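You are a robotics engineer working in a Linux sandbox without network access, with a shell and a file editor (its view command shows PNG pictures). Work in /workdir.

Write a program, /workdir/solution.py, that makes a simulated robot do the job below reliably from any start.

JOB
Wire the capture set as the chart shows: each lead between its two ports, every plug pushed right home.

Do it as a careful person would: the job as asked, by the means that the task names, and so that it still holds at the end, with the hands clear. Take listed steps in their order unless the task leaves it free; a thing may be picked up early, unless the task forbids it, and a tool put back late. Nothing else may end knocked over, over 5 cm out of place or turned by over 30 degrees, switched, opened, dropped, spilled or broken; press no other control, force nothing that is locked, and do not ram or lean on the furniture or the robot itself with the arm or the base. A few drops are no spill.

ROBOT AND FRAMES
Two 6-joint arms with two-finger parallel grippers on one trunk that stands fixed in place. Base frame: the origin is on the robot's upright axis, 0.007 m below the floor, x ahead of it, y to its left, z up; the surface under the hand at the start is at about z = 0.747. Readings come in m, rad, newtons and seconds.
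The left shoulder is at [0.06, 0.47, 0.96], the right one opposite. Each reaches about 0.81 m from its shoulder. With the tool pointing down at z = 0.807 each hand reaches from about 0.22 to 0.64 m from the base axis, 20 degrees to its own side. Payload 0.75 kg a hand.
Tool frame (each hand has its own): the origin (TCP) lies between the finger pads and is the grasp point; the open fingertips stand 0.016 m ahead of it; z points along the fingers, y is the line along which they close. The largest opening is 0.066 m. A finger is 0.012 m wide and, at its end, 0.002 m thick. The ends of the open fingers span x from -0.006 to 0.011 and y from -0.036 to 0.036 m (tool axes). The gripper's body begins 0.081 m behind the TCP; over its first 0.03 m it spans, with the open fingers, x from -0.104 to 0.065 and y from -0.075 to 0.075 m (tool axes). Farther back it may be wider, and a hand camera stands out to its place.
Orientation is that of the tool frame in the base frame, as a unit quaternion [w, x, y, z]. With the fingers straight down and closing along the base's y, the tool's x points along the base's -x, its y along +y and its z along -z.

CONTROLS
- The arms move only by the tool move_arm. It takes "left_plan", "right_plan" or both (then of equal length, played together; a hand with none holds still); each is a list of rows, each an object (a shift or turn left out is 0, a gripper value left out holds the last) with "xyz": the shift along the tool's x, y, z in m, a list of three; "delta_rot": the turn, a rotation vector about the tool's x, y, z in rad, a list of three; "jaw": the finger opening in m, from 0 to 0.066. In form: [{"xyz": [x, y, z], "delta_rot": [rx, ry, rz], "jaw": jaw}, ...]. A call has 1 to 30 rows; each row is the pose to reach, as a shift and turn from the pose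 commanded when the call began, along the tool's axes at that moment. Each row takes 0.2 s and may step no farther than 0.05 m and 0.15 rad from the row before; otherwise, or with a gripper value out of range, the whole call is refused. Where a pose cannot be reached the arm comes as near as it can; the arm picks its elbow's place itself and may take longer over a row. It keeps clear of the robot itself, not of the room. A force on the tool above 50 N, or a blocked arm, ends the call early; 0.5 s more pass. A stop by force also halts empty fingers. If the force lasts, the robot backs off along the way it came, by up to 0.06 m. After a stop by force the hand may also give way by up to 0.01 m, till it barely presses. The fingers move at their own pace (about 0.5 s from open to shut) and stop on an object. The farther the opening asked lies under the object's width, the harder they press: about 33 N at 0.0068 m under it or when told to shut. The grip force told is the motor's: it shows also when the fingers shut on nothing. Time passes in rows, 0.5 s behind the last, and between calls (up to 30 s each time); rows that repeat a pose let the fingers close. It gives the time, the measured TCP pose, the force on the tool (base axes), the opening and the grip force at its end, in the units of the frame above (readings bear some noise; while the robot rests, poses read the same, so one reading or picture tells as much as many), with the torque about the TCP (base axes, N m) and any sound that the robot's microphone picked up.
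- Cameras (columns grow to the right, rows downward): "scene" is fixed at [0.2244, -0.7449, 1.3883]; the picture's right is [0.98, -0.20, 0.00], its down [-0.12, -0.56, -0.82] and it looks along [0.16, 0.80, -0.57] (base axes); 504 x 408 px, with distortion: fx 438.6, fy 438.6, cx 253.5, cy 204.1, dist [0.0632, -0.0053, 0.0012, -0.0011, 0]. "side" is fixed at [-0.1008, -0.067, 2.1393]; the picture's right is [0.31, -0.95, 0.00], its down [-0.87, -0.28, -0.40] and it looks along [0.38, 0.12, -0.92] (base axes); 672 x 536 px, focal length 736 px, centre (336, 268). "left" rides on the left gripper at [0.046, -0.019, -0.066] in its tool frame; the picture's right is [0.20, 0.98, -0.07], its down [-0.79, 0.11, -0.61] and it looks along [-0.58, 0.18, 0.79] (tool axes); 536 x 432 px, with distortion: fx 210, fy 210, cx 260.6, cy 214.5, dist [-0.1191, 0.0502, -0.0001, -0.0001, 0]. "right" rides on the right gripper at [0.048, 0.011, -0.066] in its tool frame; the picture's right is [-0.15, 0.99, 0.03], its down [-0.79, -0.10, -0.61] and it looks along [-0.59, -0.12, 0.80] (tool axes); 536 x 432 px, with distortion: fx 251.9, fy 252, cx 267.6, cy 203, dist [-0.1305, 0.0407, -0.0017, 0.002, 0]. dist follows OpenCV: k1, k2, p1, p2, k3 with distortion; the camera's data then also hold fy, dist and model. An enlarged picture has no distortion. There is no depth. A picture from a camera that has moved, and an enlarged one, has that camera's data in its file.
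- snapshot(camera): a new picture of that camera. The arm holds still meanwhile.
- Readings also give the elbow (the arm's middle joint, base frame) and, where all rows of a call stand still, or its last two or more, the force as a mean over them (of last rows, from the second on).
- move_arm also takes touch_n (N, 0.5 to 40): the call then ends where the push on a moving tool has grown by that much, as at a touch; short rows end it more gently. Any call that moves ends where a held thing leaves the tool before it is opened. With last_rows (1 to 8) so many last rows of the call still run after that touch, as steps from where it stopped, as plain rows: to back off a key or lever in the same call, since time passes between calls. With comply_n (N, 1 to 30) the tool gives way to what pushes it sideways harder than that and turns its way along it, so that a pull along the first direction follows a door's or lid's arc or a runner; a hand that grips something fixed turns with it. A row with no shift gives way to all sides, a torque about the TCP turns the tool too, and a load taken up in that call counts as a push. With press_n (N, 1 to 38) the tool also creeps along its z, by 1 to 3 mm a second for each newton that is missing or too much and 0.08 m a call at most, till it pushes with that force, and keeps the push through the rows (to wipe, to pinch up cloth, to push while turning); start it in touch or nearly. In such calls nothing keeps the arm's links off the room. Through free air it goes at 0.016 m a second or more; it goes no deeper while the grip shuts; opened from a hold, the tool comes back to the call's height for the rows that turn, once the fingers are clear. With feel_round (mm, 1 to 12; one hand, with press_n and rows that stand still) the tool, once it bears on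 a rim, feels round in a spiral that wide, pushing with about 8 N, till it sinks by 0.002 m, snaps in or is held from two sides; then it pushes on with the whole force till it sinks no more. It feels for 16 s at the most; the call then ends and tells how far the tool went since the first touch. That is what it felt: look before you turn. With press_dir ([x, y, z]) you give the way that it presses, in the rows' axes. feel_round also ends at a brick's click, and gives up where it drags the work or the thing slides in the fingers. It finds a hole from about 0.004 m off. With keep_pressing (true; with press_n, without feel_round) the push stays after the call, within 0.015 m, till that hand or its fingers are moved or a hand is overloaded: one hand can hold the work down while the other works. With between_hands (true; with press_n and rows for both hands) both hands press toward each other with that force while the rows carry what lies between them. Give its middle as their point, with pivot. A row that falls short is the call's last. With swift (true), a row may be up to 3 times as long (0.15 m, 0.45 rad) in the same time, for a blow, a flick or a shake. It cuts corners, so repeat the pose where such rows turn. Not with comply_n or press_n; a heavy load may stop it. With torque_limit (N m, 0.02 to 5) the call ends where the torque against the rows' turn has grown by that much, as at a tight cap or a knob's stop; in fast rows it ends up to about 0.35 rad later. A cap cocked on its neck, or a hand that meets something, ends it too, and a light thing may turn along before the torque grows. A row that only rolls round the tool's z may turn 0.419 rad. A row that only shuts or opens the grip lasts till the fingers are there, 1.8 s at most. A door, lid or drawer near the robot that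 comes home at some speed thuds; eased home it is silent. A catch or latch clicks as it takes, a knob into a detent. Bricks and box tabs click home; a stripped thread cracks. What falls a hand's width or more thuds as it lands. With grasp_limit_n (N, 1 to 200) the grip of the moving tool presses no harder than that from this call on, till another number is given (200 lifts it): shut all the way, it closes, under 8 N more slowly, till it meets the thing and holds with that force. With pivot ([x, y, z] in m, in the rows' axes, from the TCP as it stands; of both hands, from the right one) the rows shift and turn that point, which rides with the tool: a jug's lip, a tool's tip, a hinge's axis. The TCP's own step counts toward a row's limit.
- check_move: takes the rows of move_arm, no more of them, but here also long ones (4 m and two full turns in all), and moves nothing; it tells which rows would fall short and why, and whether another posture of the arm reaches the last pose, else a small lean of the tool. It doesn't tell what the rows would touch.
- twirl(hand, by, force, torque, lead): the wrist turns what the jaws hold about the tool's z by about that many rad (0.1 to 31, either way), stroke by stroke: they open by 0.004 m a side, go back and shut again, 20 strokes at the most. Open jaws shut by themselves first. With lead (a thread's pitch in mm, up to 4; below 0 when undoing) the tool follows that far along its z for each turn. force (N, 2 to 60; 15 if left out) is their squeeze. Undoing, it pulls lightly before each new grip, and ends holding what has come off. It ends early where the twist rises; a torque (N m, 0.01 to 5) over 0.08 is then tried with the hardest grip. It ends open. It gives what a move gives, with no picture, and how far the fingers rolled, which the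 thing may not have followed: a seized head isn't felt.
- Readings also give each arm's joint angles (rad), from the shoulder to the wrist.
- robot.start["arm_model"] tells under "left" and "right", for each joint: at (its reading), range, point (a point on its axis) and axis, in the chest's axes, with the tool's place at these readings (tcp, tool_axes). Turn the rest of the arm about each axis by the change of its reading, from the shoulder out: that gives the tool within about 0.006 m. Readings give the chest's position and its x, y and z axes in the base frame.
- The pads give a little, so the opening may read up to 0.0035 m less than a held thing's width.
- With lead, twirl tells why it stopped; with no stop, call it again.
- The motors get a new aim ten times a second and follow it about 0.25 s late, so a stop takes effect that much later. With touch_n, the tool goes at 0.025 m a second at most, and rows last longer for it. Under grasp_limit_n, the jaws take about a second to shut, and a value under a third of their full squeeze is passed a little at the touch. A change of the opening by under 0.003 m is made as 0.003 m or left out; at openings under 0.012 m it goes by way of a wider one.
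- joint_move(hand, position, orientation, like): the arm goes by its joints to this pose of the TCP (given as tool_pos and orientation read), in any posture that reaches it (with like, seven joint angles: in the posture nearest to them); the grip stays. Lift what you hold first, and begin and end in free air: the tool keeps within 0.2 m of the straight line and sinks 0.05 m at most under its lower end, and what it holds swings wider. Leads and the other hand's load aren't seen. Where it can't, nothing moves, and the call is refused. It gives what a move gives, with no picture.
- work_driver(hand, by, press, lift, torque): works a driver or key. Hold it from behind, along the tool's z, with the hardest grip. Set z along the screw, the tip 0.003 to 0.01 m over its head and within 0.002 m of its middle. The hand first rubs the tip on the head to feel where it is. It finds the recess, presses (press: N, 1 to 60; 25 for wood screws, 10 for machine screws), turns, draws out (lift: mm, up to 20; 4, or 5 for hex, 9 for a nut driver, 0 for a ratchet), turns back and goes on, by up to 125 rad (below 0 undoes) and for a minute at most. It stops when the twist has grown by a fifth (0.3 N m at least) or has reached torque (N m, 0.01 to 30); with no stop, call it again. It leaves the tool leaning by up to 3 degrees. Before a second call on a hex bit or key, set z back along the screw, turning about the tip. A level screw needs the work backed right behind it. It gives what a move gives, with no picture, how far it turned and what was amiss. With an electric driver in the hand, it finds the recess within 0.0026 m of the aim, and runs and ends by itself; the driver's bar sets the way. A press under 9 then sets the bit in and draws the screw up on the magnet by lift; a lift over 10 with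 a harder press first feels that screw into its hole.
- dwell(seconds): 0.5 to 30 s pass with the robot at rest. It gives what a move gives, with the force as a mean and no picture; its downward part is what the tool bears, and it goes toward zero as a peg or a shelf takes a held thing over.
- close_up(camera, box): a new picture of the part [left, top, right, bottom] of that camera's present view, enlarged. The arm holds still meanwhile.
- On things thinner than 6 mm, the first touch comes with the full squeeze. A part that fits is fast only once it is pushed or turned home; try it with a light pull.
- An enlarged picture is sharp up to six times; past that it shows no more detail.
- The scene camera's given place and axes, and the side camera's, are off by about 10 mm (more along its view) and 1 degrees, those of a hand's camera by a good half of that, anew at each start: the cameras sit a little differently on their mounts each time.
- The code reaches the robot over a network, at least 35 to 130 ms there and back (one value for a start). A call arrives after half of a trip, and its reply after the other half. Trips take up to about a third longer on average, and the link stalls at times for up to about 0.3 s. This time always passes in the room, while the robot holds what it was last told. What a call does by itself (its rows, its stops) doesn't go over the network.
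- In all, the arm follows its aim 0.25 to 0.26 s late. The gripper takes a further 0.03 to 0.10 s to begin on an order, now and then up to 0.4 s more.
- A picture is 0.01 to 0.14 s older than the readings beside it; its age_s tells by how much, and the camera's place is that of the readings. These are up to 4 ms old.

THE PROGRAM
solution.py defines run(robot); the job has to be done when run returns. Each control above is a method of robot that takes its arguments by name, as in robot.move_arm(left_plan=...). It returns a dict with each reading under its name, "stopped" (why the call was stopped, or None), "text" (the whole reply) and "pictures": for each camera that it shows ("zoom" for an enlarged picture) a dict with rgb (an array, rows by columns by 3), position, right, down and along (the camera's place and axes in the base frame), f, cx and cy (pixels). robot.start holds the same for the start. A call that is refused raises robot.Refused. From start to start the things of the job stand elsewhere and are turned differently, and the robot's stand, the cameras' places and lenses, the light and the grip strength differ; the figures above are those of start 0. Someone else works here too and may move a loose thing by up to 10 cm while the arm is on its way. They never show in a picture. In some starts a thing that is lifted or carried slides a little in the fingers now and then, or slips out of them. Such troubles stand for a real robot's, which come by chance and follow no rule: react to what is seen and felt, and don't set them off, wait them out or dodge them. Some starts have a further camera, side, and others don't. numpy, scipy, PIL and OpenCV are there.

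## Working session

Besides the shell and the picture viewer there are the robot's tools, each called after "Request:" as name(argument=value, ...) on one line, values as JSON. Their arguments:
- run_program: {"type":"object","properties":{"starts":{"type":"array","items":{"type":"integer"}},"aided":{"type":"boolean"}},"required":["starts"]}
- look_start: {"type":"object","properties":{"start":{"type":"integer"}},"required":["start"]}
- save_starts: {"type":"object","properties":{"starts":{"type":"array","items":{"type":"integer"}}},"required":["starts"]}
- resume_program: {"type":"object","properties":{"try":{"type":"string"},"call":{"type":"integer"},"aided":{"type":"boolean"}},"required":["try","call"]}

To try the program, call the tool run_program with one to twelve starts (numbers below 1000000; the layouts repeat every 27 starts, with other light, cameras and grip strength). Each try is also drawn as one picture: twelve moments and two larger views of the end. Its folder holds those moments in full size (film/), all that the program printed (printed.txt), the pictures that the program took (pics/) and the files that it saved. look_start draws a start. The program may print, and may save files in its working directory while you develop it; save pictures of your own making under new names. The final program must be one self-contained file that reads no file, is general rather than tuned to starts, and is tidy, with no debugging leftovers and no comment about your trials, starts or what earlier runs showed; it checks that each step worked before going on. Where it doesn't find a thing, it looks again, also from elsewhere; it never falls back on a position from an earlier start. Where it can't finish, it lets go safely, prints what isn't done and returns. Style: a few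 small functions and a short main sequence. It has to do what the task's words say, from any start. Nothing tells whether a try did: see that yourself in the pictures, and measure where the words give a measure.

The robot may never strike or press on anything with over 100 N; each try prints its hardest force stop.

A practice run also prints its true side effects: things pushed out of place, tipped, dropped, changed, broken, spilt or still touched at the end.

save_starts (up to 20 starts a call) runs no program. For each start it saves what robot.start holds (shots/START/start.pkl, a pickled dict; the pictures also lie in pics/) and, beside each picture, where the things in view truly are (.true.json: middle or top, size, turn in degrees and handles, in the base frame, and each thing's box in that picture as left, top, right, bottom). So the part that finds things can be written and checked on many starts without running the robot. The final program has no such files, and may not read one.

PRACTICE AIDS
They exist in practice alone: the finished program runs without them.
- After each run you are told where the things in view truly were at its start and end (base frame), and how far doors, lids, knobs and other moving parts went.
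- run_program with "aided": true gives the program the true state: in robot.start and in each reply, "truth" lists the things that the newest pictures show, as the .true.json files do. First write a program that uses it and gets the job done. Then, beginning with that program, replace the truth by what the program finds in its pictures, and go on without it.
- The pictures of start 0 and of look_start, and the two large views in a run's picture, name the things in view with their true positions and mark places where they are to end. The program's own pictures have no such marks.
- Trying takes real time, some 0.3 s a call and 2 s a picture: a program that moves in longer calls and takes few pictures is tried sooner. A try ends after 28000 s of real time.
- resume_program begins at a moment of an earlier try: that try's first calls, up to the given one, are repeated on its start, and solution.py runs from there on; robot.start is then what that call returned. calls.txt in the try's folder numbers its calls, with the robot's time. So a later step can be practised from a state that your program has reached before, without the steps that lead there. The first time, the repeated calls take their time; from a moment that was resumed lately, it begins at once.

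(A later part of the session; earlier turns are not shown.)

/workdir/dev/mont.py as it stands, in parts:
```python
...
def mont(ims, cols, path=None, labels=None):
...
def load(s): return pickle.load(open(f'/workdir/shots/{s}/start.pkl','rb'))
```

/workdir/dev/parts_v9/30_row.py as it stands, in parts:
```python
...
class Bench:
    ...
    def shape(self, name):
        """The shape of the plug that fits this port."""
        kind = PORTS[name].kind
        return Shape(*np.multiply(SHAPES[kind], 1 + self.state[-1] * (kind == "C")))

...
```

```bash
cd /workdir; md5sum solution.py; ls runs/030_start27044; ls runs/030_start27044/pics | head -12; ls runs/030_start27044/film | tail -5; for d in runs/030_*; do echo -n "$(basename $d): "; tr '\n' '|' < $d/printed.txt; echo; done; f=$(ls runs/030_start27044/pics/*.json | tail -1); cat $f | head -c 600; echo; tail -3 runs/030_start27044/calls.txt; cat dev/mont.py
```

```text
e7bd54e3f9acb9ae6e8006540028e9d7  solution.py
calls.txt
film
film.png
pics
printed.txt
solution.py
000_left.json
000_left.png
000_right.json
000_right.png
000_scene.json
000_scene.png
000_side.json
000_side.png
007_zoom.json
007_zoom.png
010_zoom.json
010_zoom.png
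07_364s.png
08_498s.png
09_650s.png
10_722s.png
11_821s.png
030_start123312: All leads are plugged in.|
030_start189035: All leads are plugged in.|
030_start245790: All leads are plugged in.|
030_start27044: All leads are plugged in.|
030_start324199: All leads are plugged in.|
030_start405365: All leads are plugged in.|
030_start513042: All leads are plugged in.|
030_start57077: All leads are plugged in.|
030_start621099: All leads are plugged in.|
030_start756048: All leads are plugged in.|
030_start89127: All leads are plugged in.|
030_start891375: All leads are plugged in.|
{"position": [0.4445, -0.2472, 0.8405], "right": [0.0211, 0.9997, 0.0171], "down": [0.549, -0.0258, 0.8354], "along": [0.8355, -0.0083, -0.5493], "f": 702.0, "cx": 298.7, "cy": 255.4, "age_s": 0.053}
421 816.9 s move_arm
422 816.9 s close_up
423 820.9 s move_arm
import cv2, numpy as np, pickle
def mont(ims, cols, path=None, labels=None):
    h=max(i.shape[0] for i in ims); w=max(i.shape[1] for i in ims)
    rows=(len(ims)+cols-1)//cols
    M=np.zeros((rows*h,cols*w,3),np.uint8)
    for k,i in enumerate(ims):
        if i.ndim==2: i=np.dstack([i]*3)
        r,c=divmod(k,cols); M[r*h:r*h+i.shape[0],c*w:c*w+i.shape[1]]=i
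        if labels: cv2.putText(M,str(labels[k]),(c*w+4,r*h+16),0,0.55,(255,255,0),1,cv2.LINE_AA)
    if path: cv2.imwrite(path,M[...,::-1])
    return M
def load(s): return pickle.load(open(f'/workdir/shots/{s}/start.pkl','rb'))
```

View /workdir/runs/030_start405365/film.png

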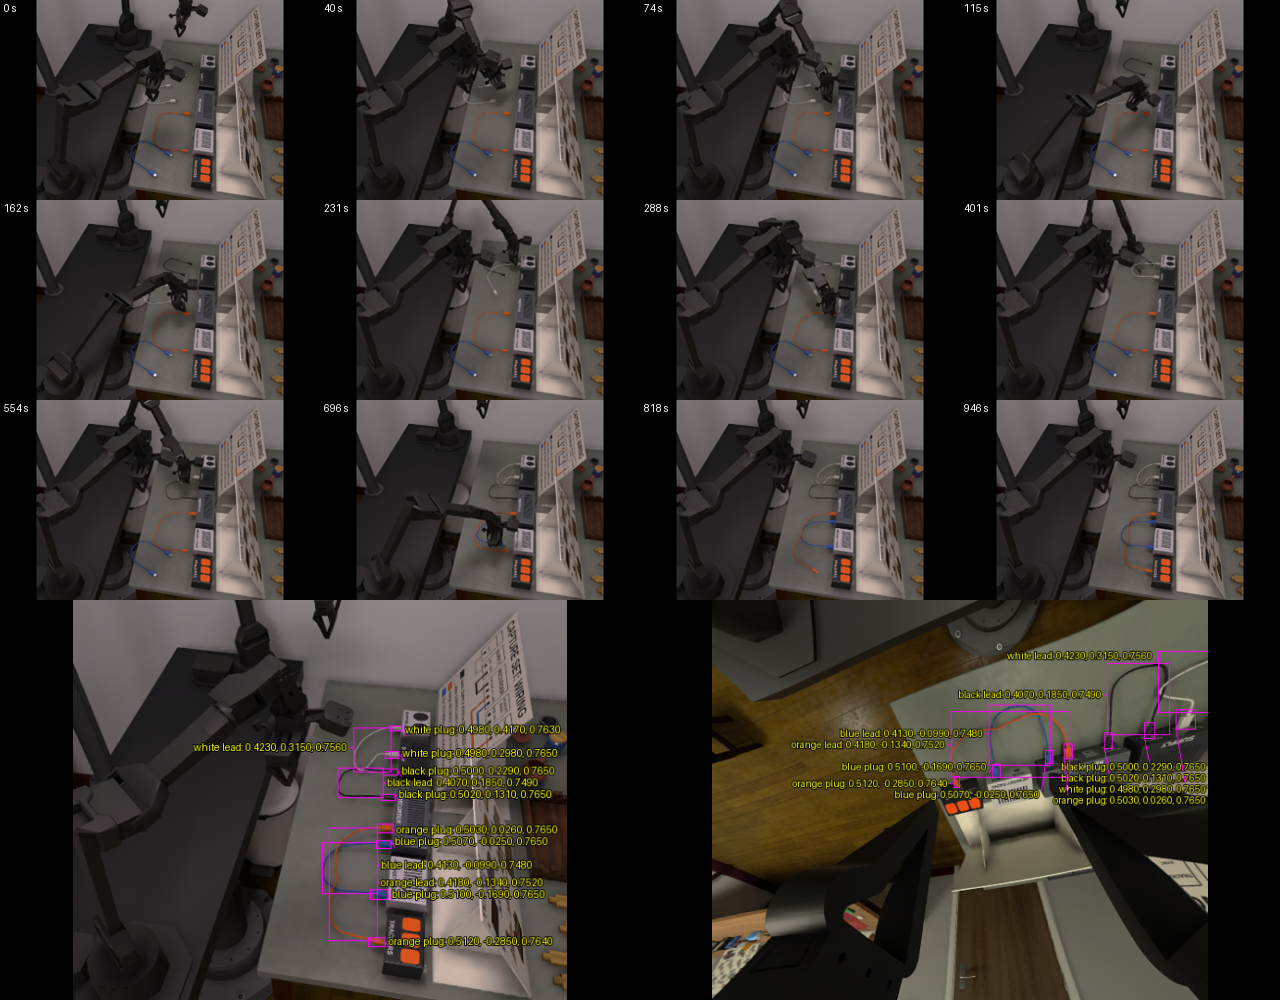

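```bash
cd /workdir/dev; cat > fin.py <<'E'
import glob,json,cv2,numpy as np
from mont import mont
np.set_printoptions(precision=1,suppress=True,linewidth=200)
# true end positions (mm) in the order MAIN POWER CHARGE LOW TRACK SYNC LINK DATA
T={27044:'473 253 486 157 453 441 466 323 497 53 533 -258 506 2 523 -142',57077:'539 255 536 158 543 445 539 326 535 54 530 -259 536 2 534 -143',
89127:'523 234 525 137 521 423 521 304 526 33 535 -280 530 -19 533 -163',123312:'471 197 467 100 480 387 472 268 463 -3 452 -317 464 -56 458 -200',
189035:'497 210 502 113 490 400 495 280 506 9 518 -305 511 -43 517 -188',245790:'451 232 452 135 446 422 448 302 455 31 464 -283 460 -21 463 -166',
324199:'522 270 531 174 507 458 516 340 539 69 566 -242 547 18 559 -126',405365:'500 229 502 131 498 417 498 298 503 26 512 -285 507 -25 510 -169',
513042:'455 251 461 154 445 440 451 320 466 49 485 -263 472 -2 479 -147',621099:'450 196 450 99 448 386 448 266 452 -5 460 -318 456 -57 458 -201',
756048:'446 178 445 81 449 368 446 247 442 -24 441 -337 446 -75 444 -220',891375:'513 265 520 168 499 453 507 334 527 64 551 -249 534 12 545 -132'}
R=[];ims=[];labels=[]
for s,t in T.items():
    p=np.array(t.split(),float).reshape(8,2); R.append(p[:,0]-np.polyval(np.polyfit(p[:,1],p[:,0],1),p[:,1]))
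    files=sorted(glob.glob(f'/workdir/runs/030_start{s}/pics/*_zoom.json'),key=lambda f:int(f.split('/')[-1].split('_')[0]))[::-1]
    for k in np.argsort(-p[:,1]):
        for f in files:
            c=json.load(open(f)); e=np.array(c['position'])*1000
            if e[2]<900 and abs(e[1]-p[k,1]+(9 if abs(c['right'][0])<2 else 0)*0)<60:
                A=np.array([c['right'],c['down'],c['along']]); im=cv2.imread(f[:-4]+'png'); h,w=im.shape[:2]
                ray=A.T@[(w/2-c['cx'])/c['f'],(h/2-c['cy'])/c['f'],1]; hit=e+ray*(p[k,0]-e[0])/ray[0]
                if abs(hit[1]-p[k,1])<20: break
        im=im[::-1,::-1,::-1][int(h*.08):int(h*.72),int(w*.2):int(w*.8)]
        ims.append((255*(cv2.resize(im,(170,146),interpolation=cv2.INTER_AREA)/255)**0.6).astype('uint8')); labels.append(s if k==2 else '')
R=np.array(R); D=R-np.median(R,0); print('depth against the row line, less the median for that port (mm): min',D.min(1),'max',D.max())
mont(ims,8,'/workdir/view/a.png',labels)
E
python3 fin.py
```

```text
depth against the row line, less the median for that port (mm): min [-1.1 -0.9 -0.8 -1.2 -1.4 -0.9 -0.8 -0.8 -0.9 -1.3 -1.1 -0.6] max 1.168068435375261
```

View /workdir/view/a.png

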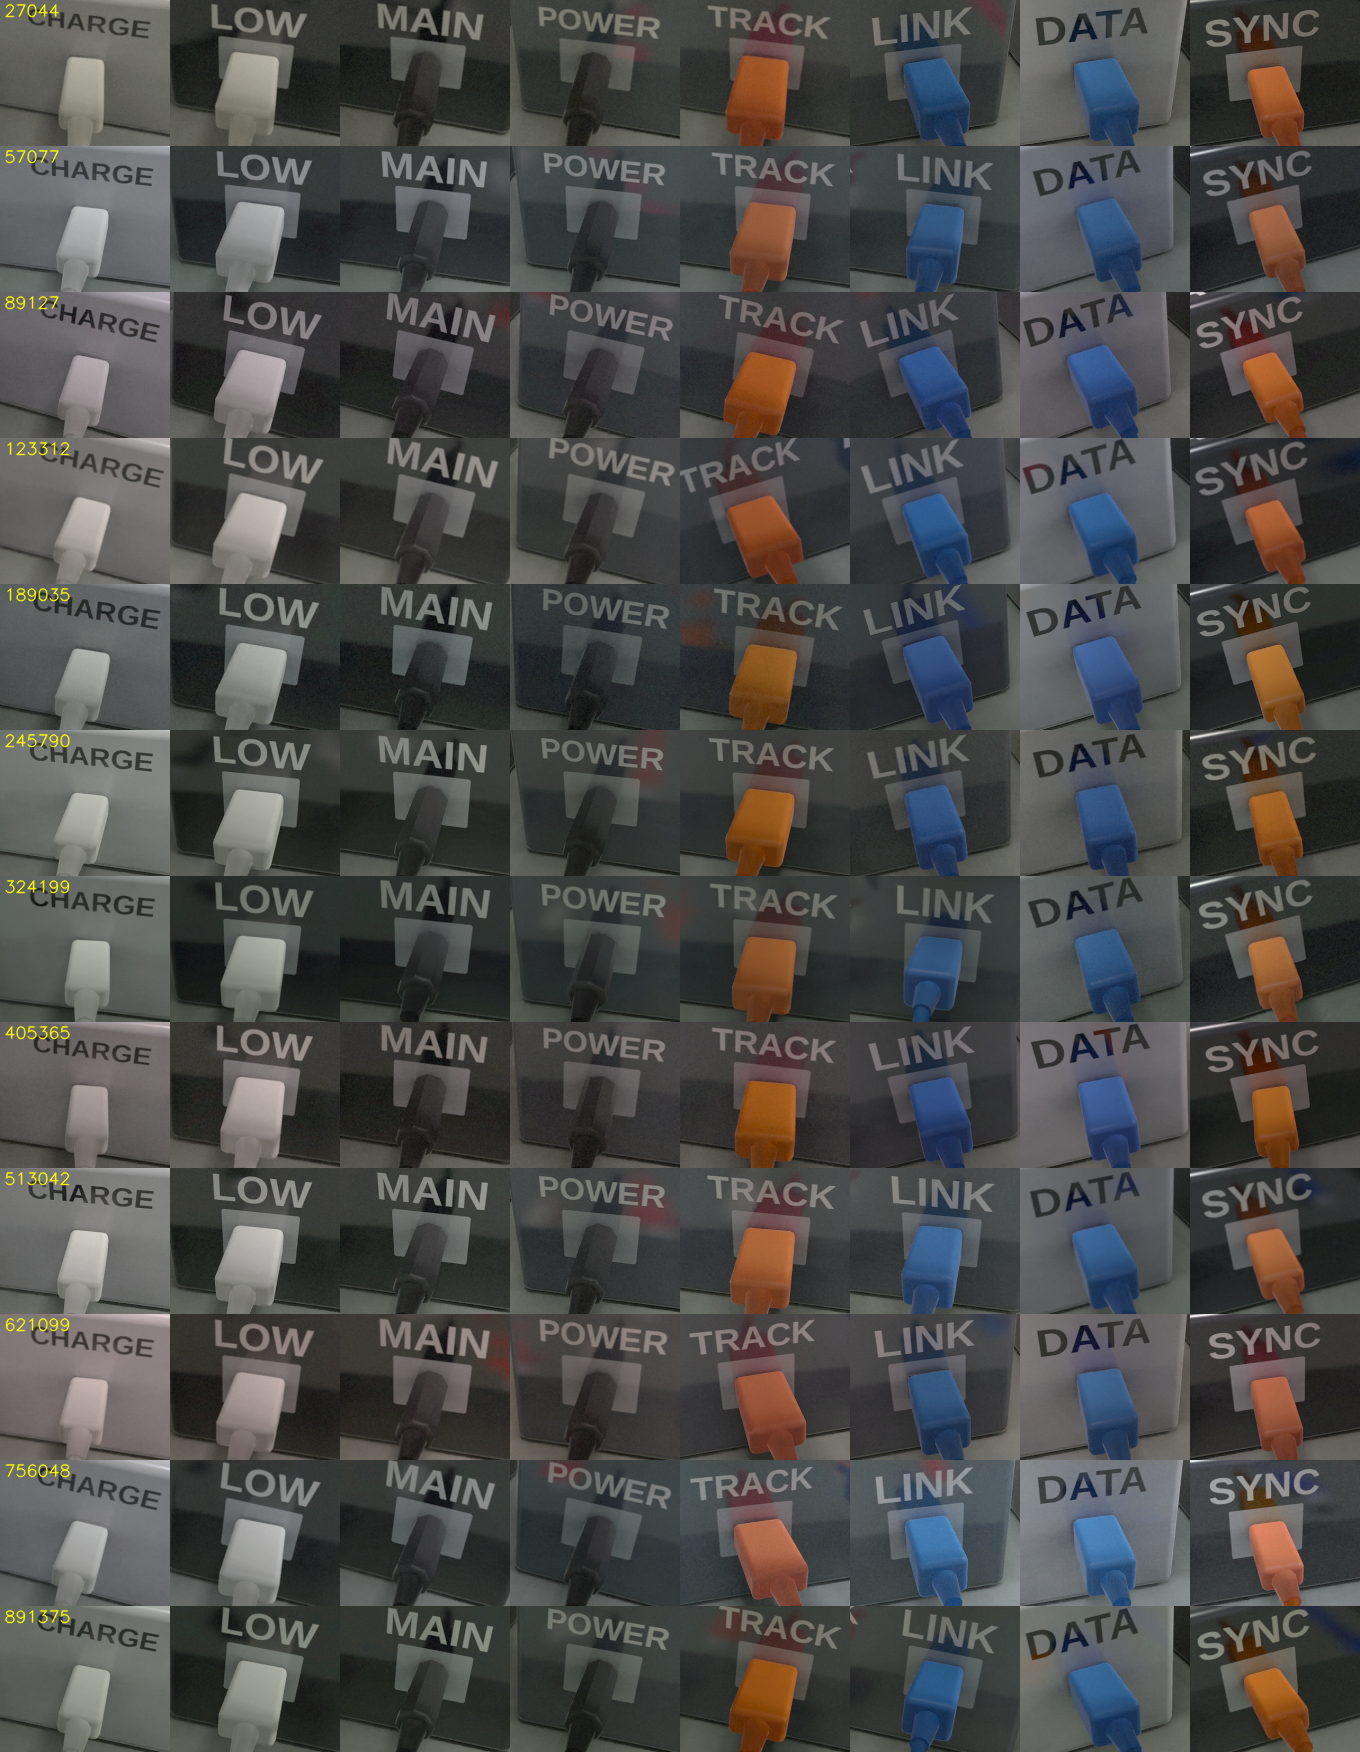

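```bash
cd /workdir/dev; cat > fin2.py <<'E'
import glob,json,cv2,numpy as np
from mont import mont
C={27044:(.674,.397,.897,-81),57077:(.758,.366,.918,-91),89127:(.737,.354,.915,-89),123312:(.691,.304,.899,-92),189035:(.71,.335,.915,-88),245790:(.664,.352,.911,-89),
324199:(.73,.40,.91,-85),405365:(.713,.348,.904,-89),513042:(.664,.377,.916,-87),621099:(.664,.315,.91,-89),756048:(.663,.29,.898,-91),891375:(.72,.395,.898,-86)}
ims=[]
for s,(x,y,z,a) in C.items():
    a=np.radians(a); r=np.array([np.cos(a),np.sin(a),0]); n=np.array([-r[1],r[0],0]); dn=-(np.cos(.2)*np.array([0,0,1])+np.sin(.2)*n)
    v,u=np.mgrid[-170:170,-230:230]/1000; P=np.array([x,y,z])+u[...,None]*r+v[...,None]*dn; best=None
    for f in sorted(glob.glob(f'/workdir/runs/030_start{s}/pics/*_zoom.json'))[:14]:
        c=json.load(open(f)); L=(P-c['position'])@np.array([c['right'],c['down'],c['along']]).T; im=cv2.imread(f[:-4]+'png')
        px=L[...,:2]/np.maximum(L[...,2:],1e-3)*c['f']+[c['cx'],c['cy']]; ok=((px>0)&(px<im.shape[1::-1])).all(-1).mean()
        if best is None or ok>best[0]+.02: best=ok,cv2.remap(im,px.astype('float32'),None,cv2.INTER_CUBIC)
    ims.append((255*(best[1][...,::-1]/255)**0.7).astype('uint8'))
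mont(ims,4,'/workdir/view/a.png',list(C))
E
python3 fin2.py; cmp /workdir/solution.py /workdir/runs/030_start27044/solution.py && echo same file; for d in ../runs/030_*; do echo -n "$(grep -c joint_move $d/calls.txt) "; done
```

```text
same file
2 2 2 2 2 2 2 2 2 2 2 2 
```

View /workdir/view/a.png

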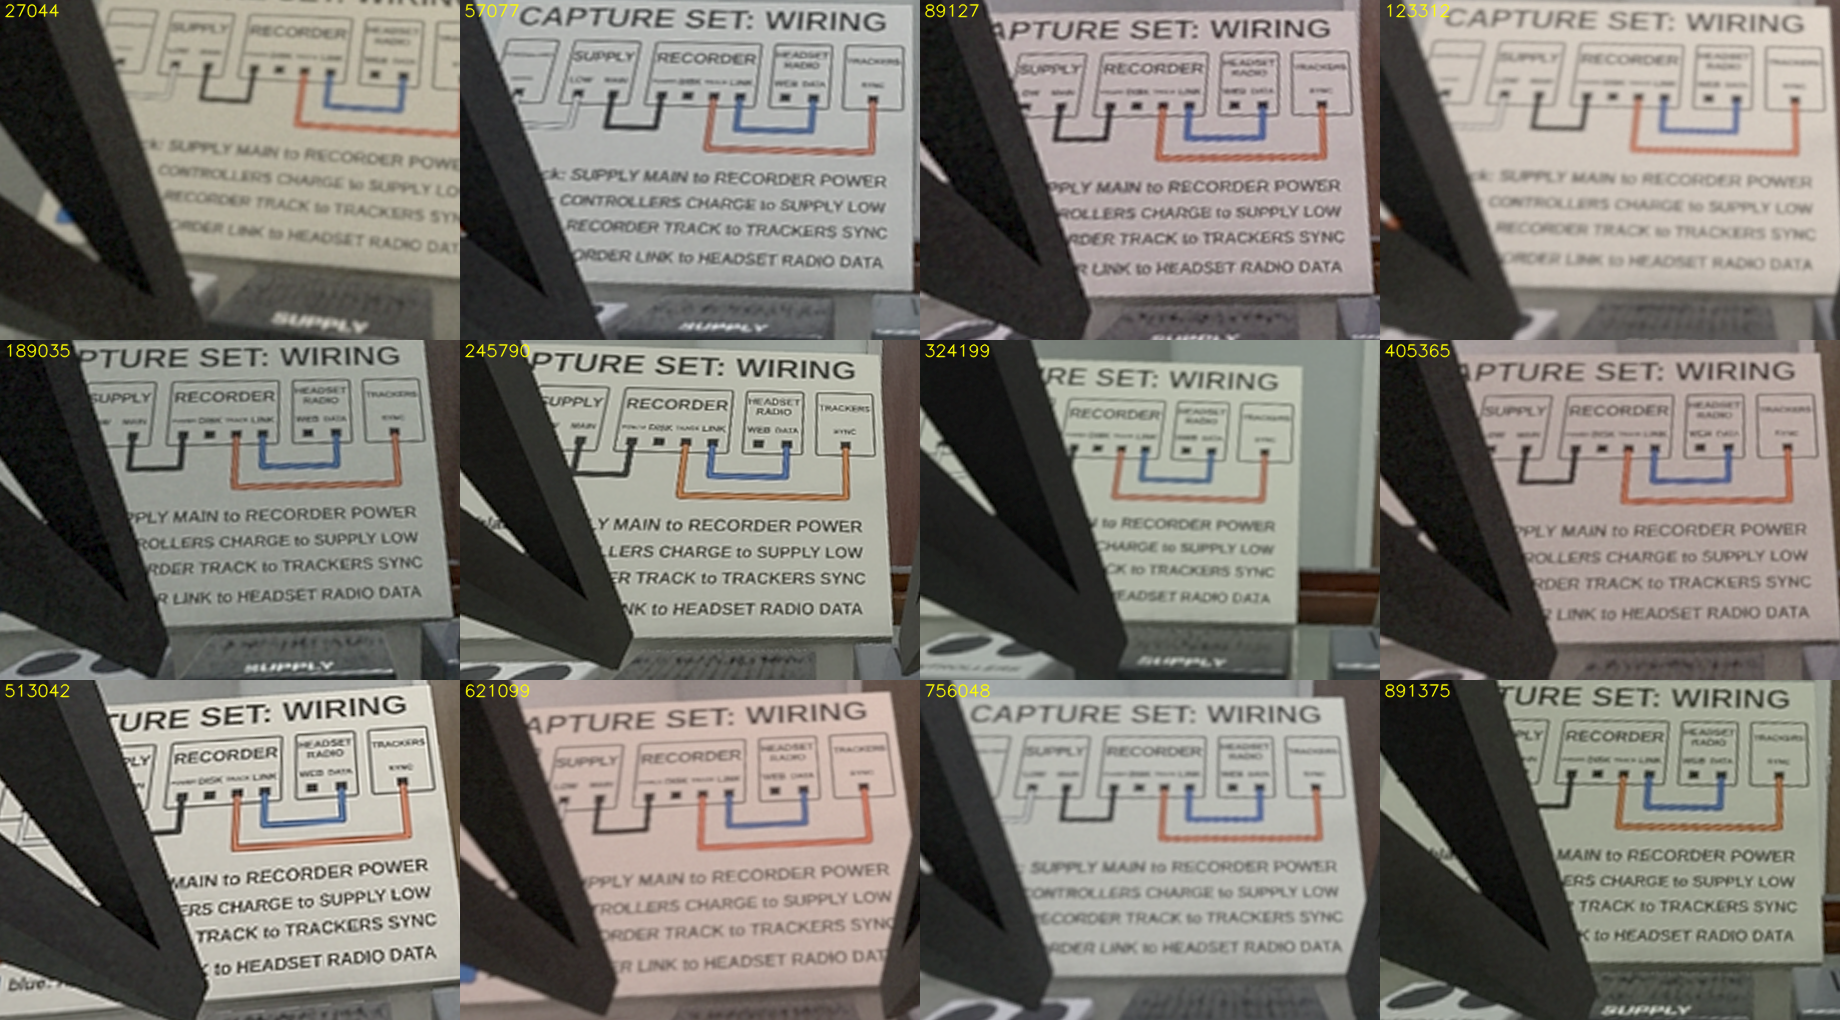

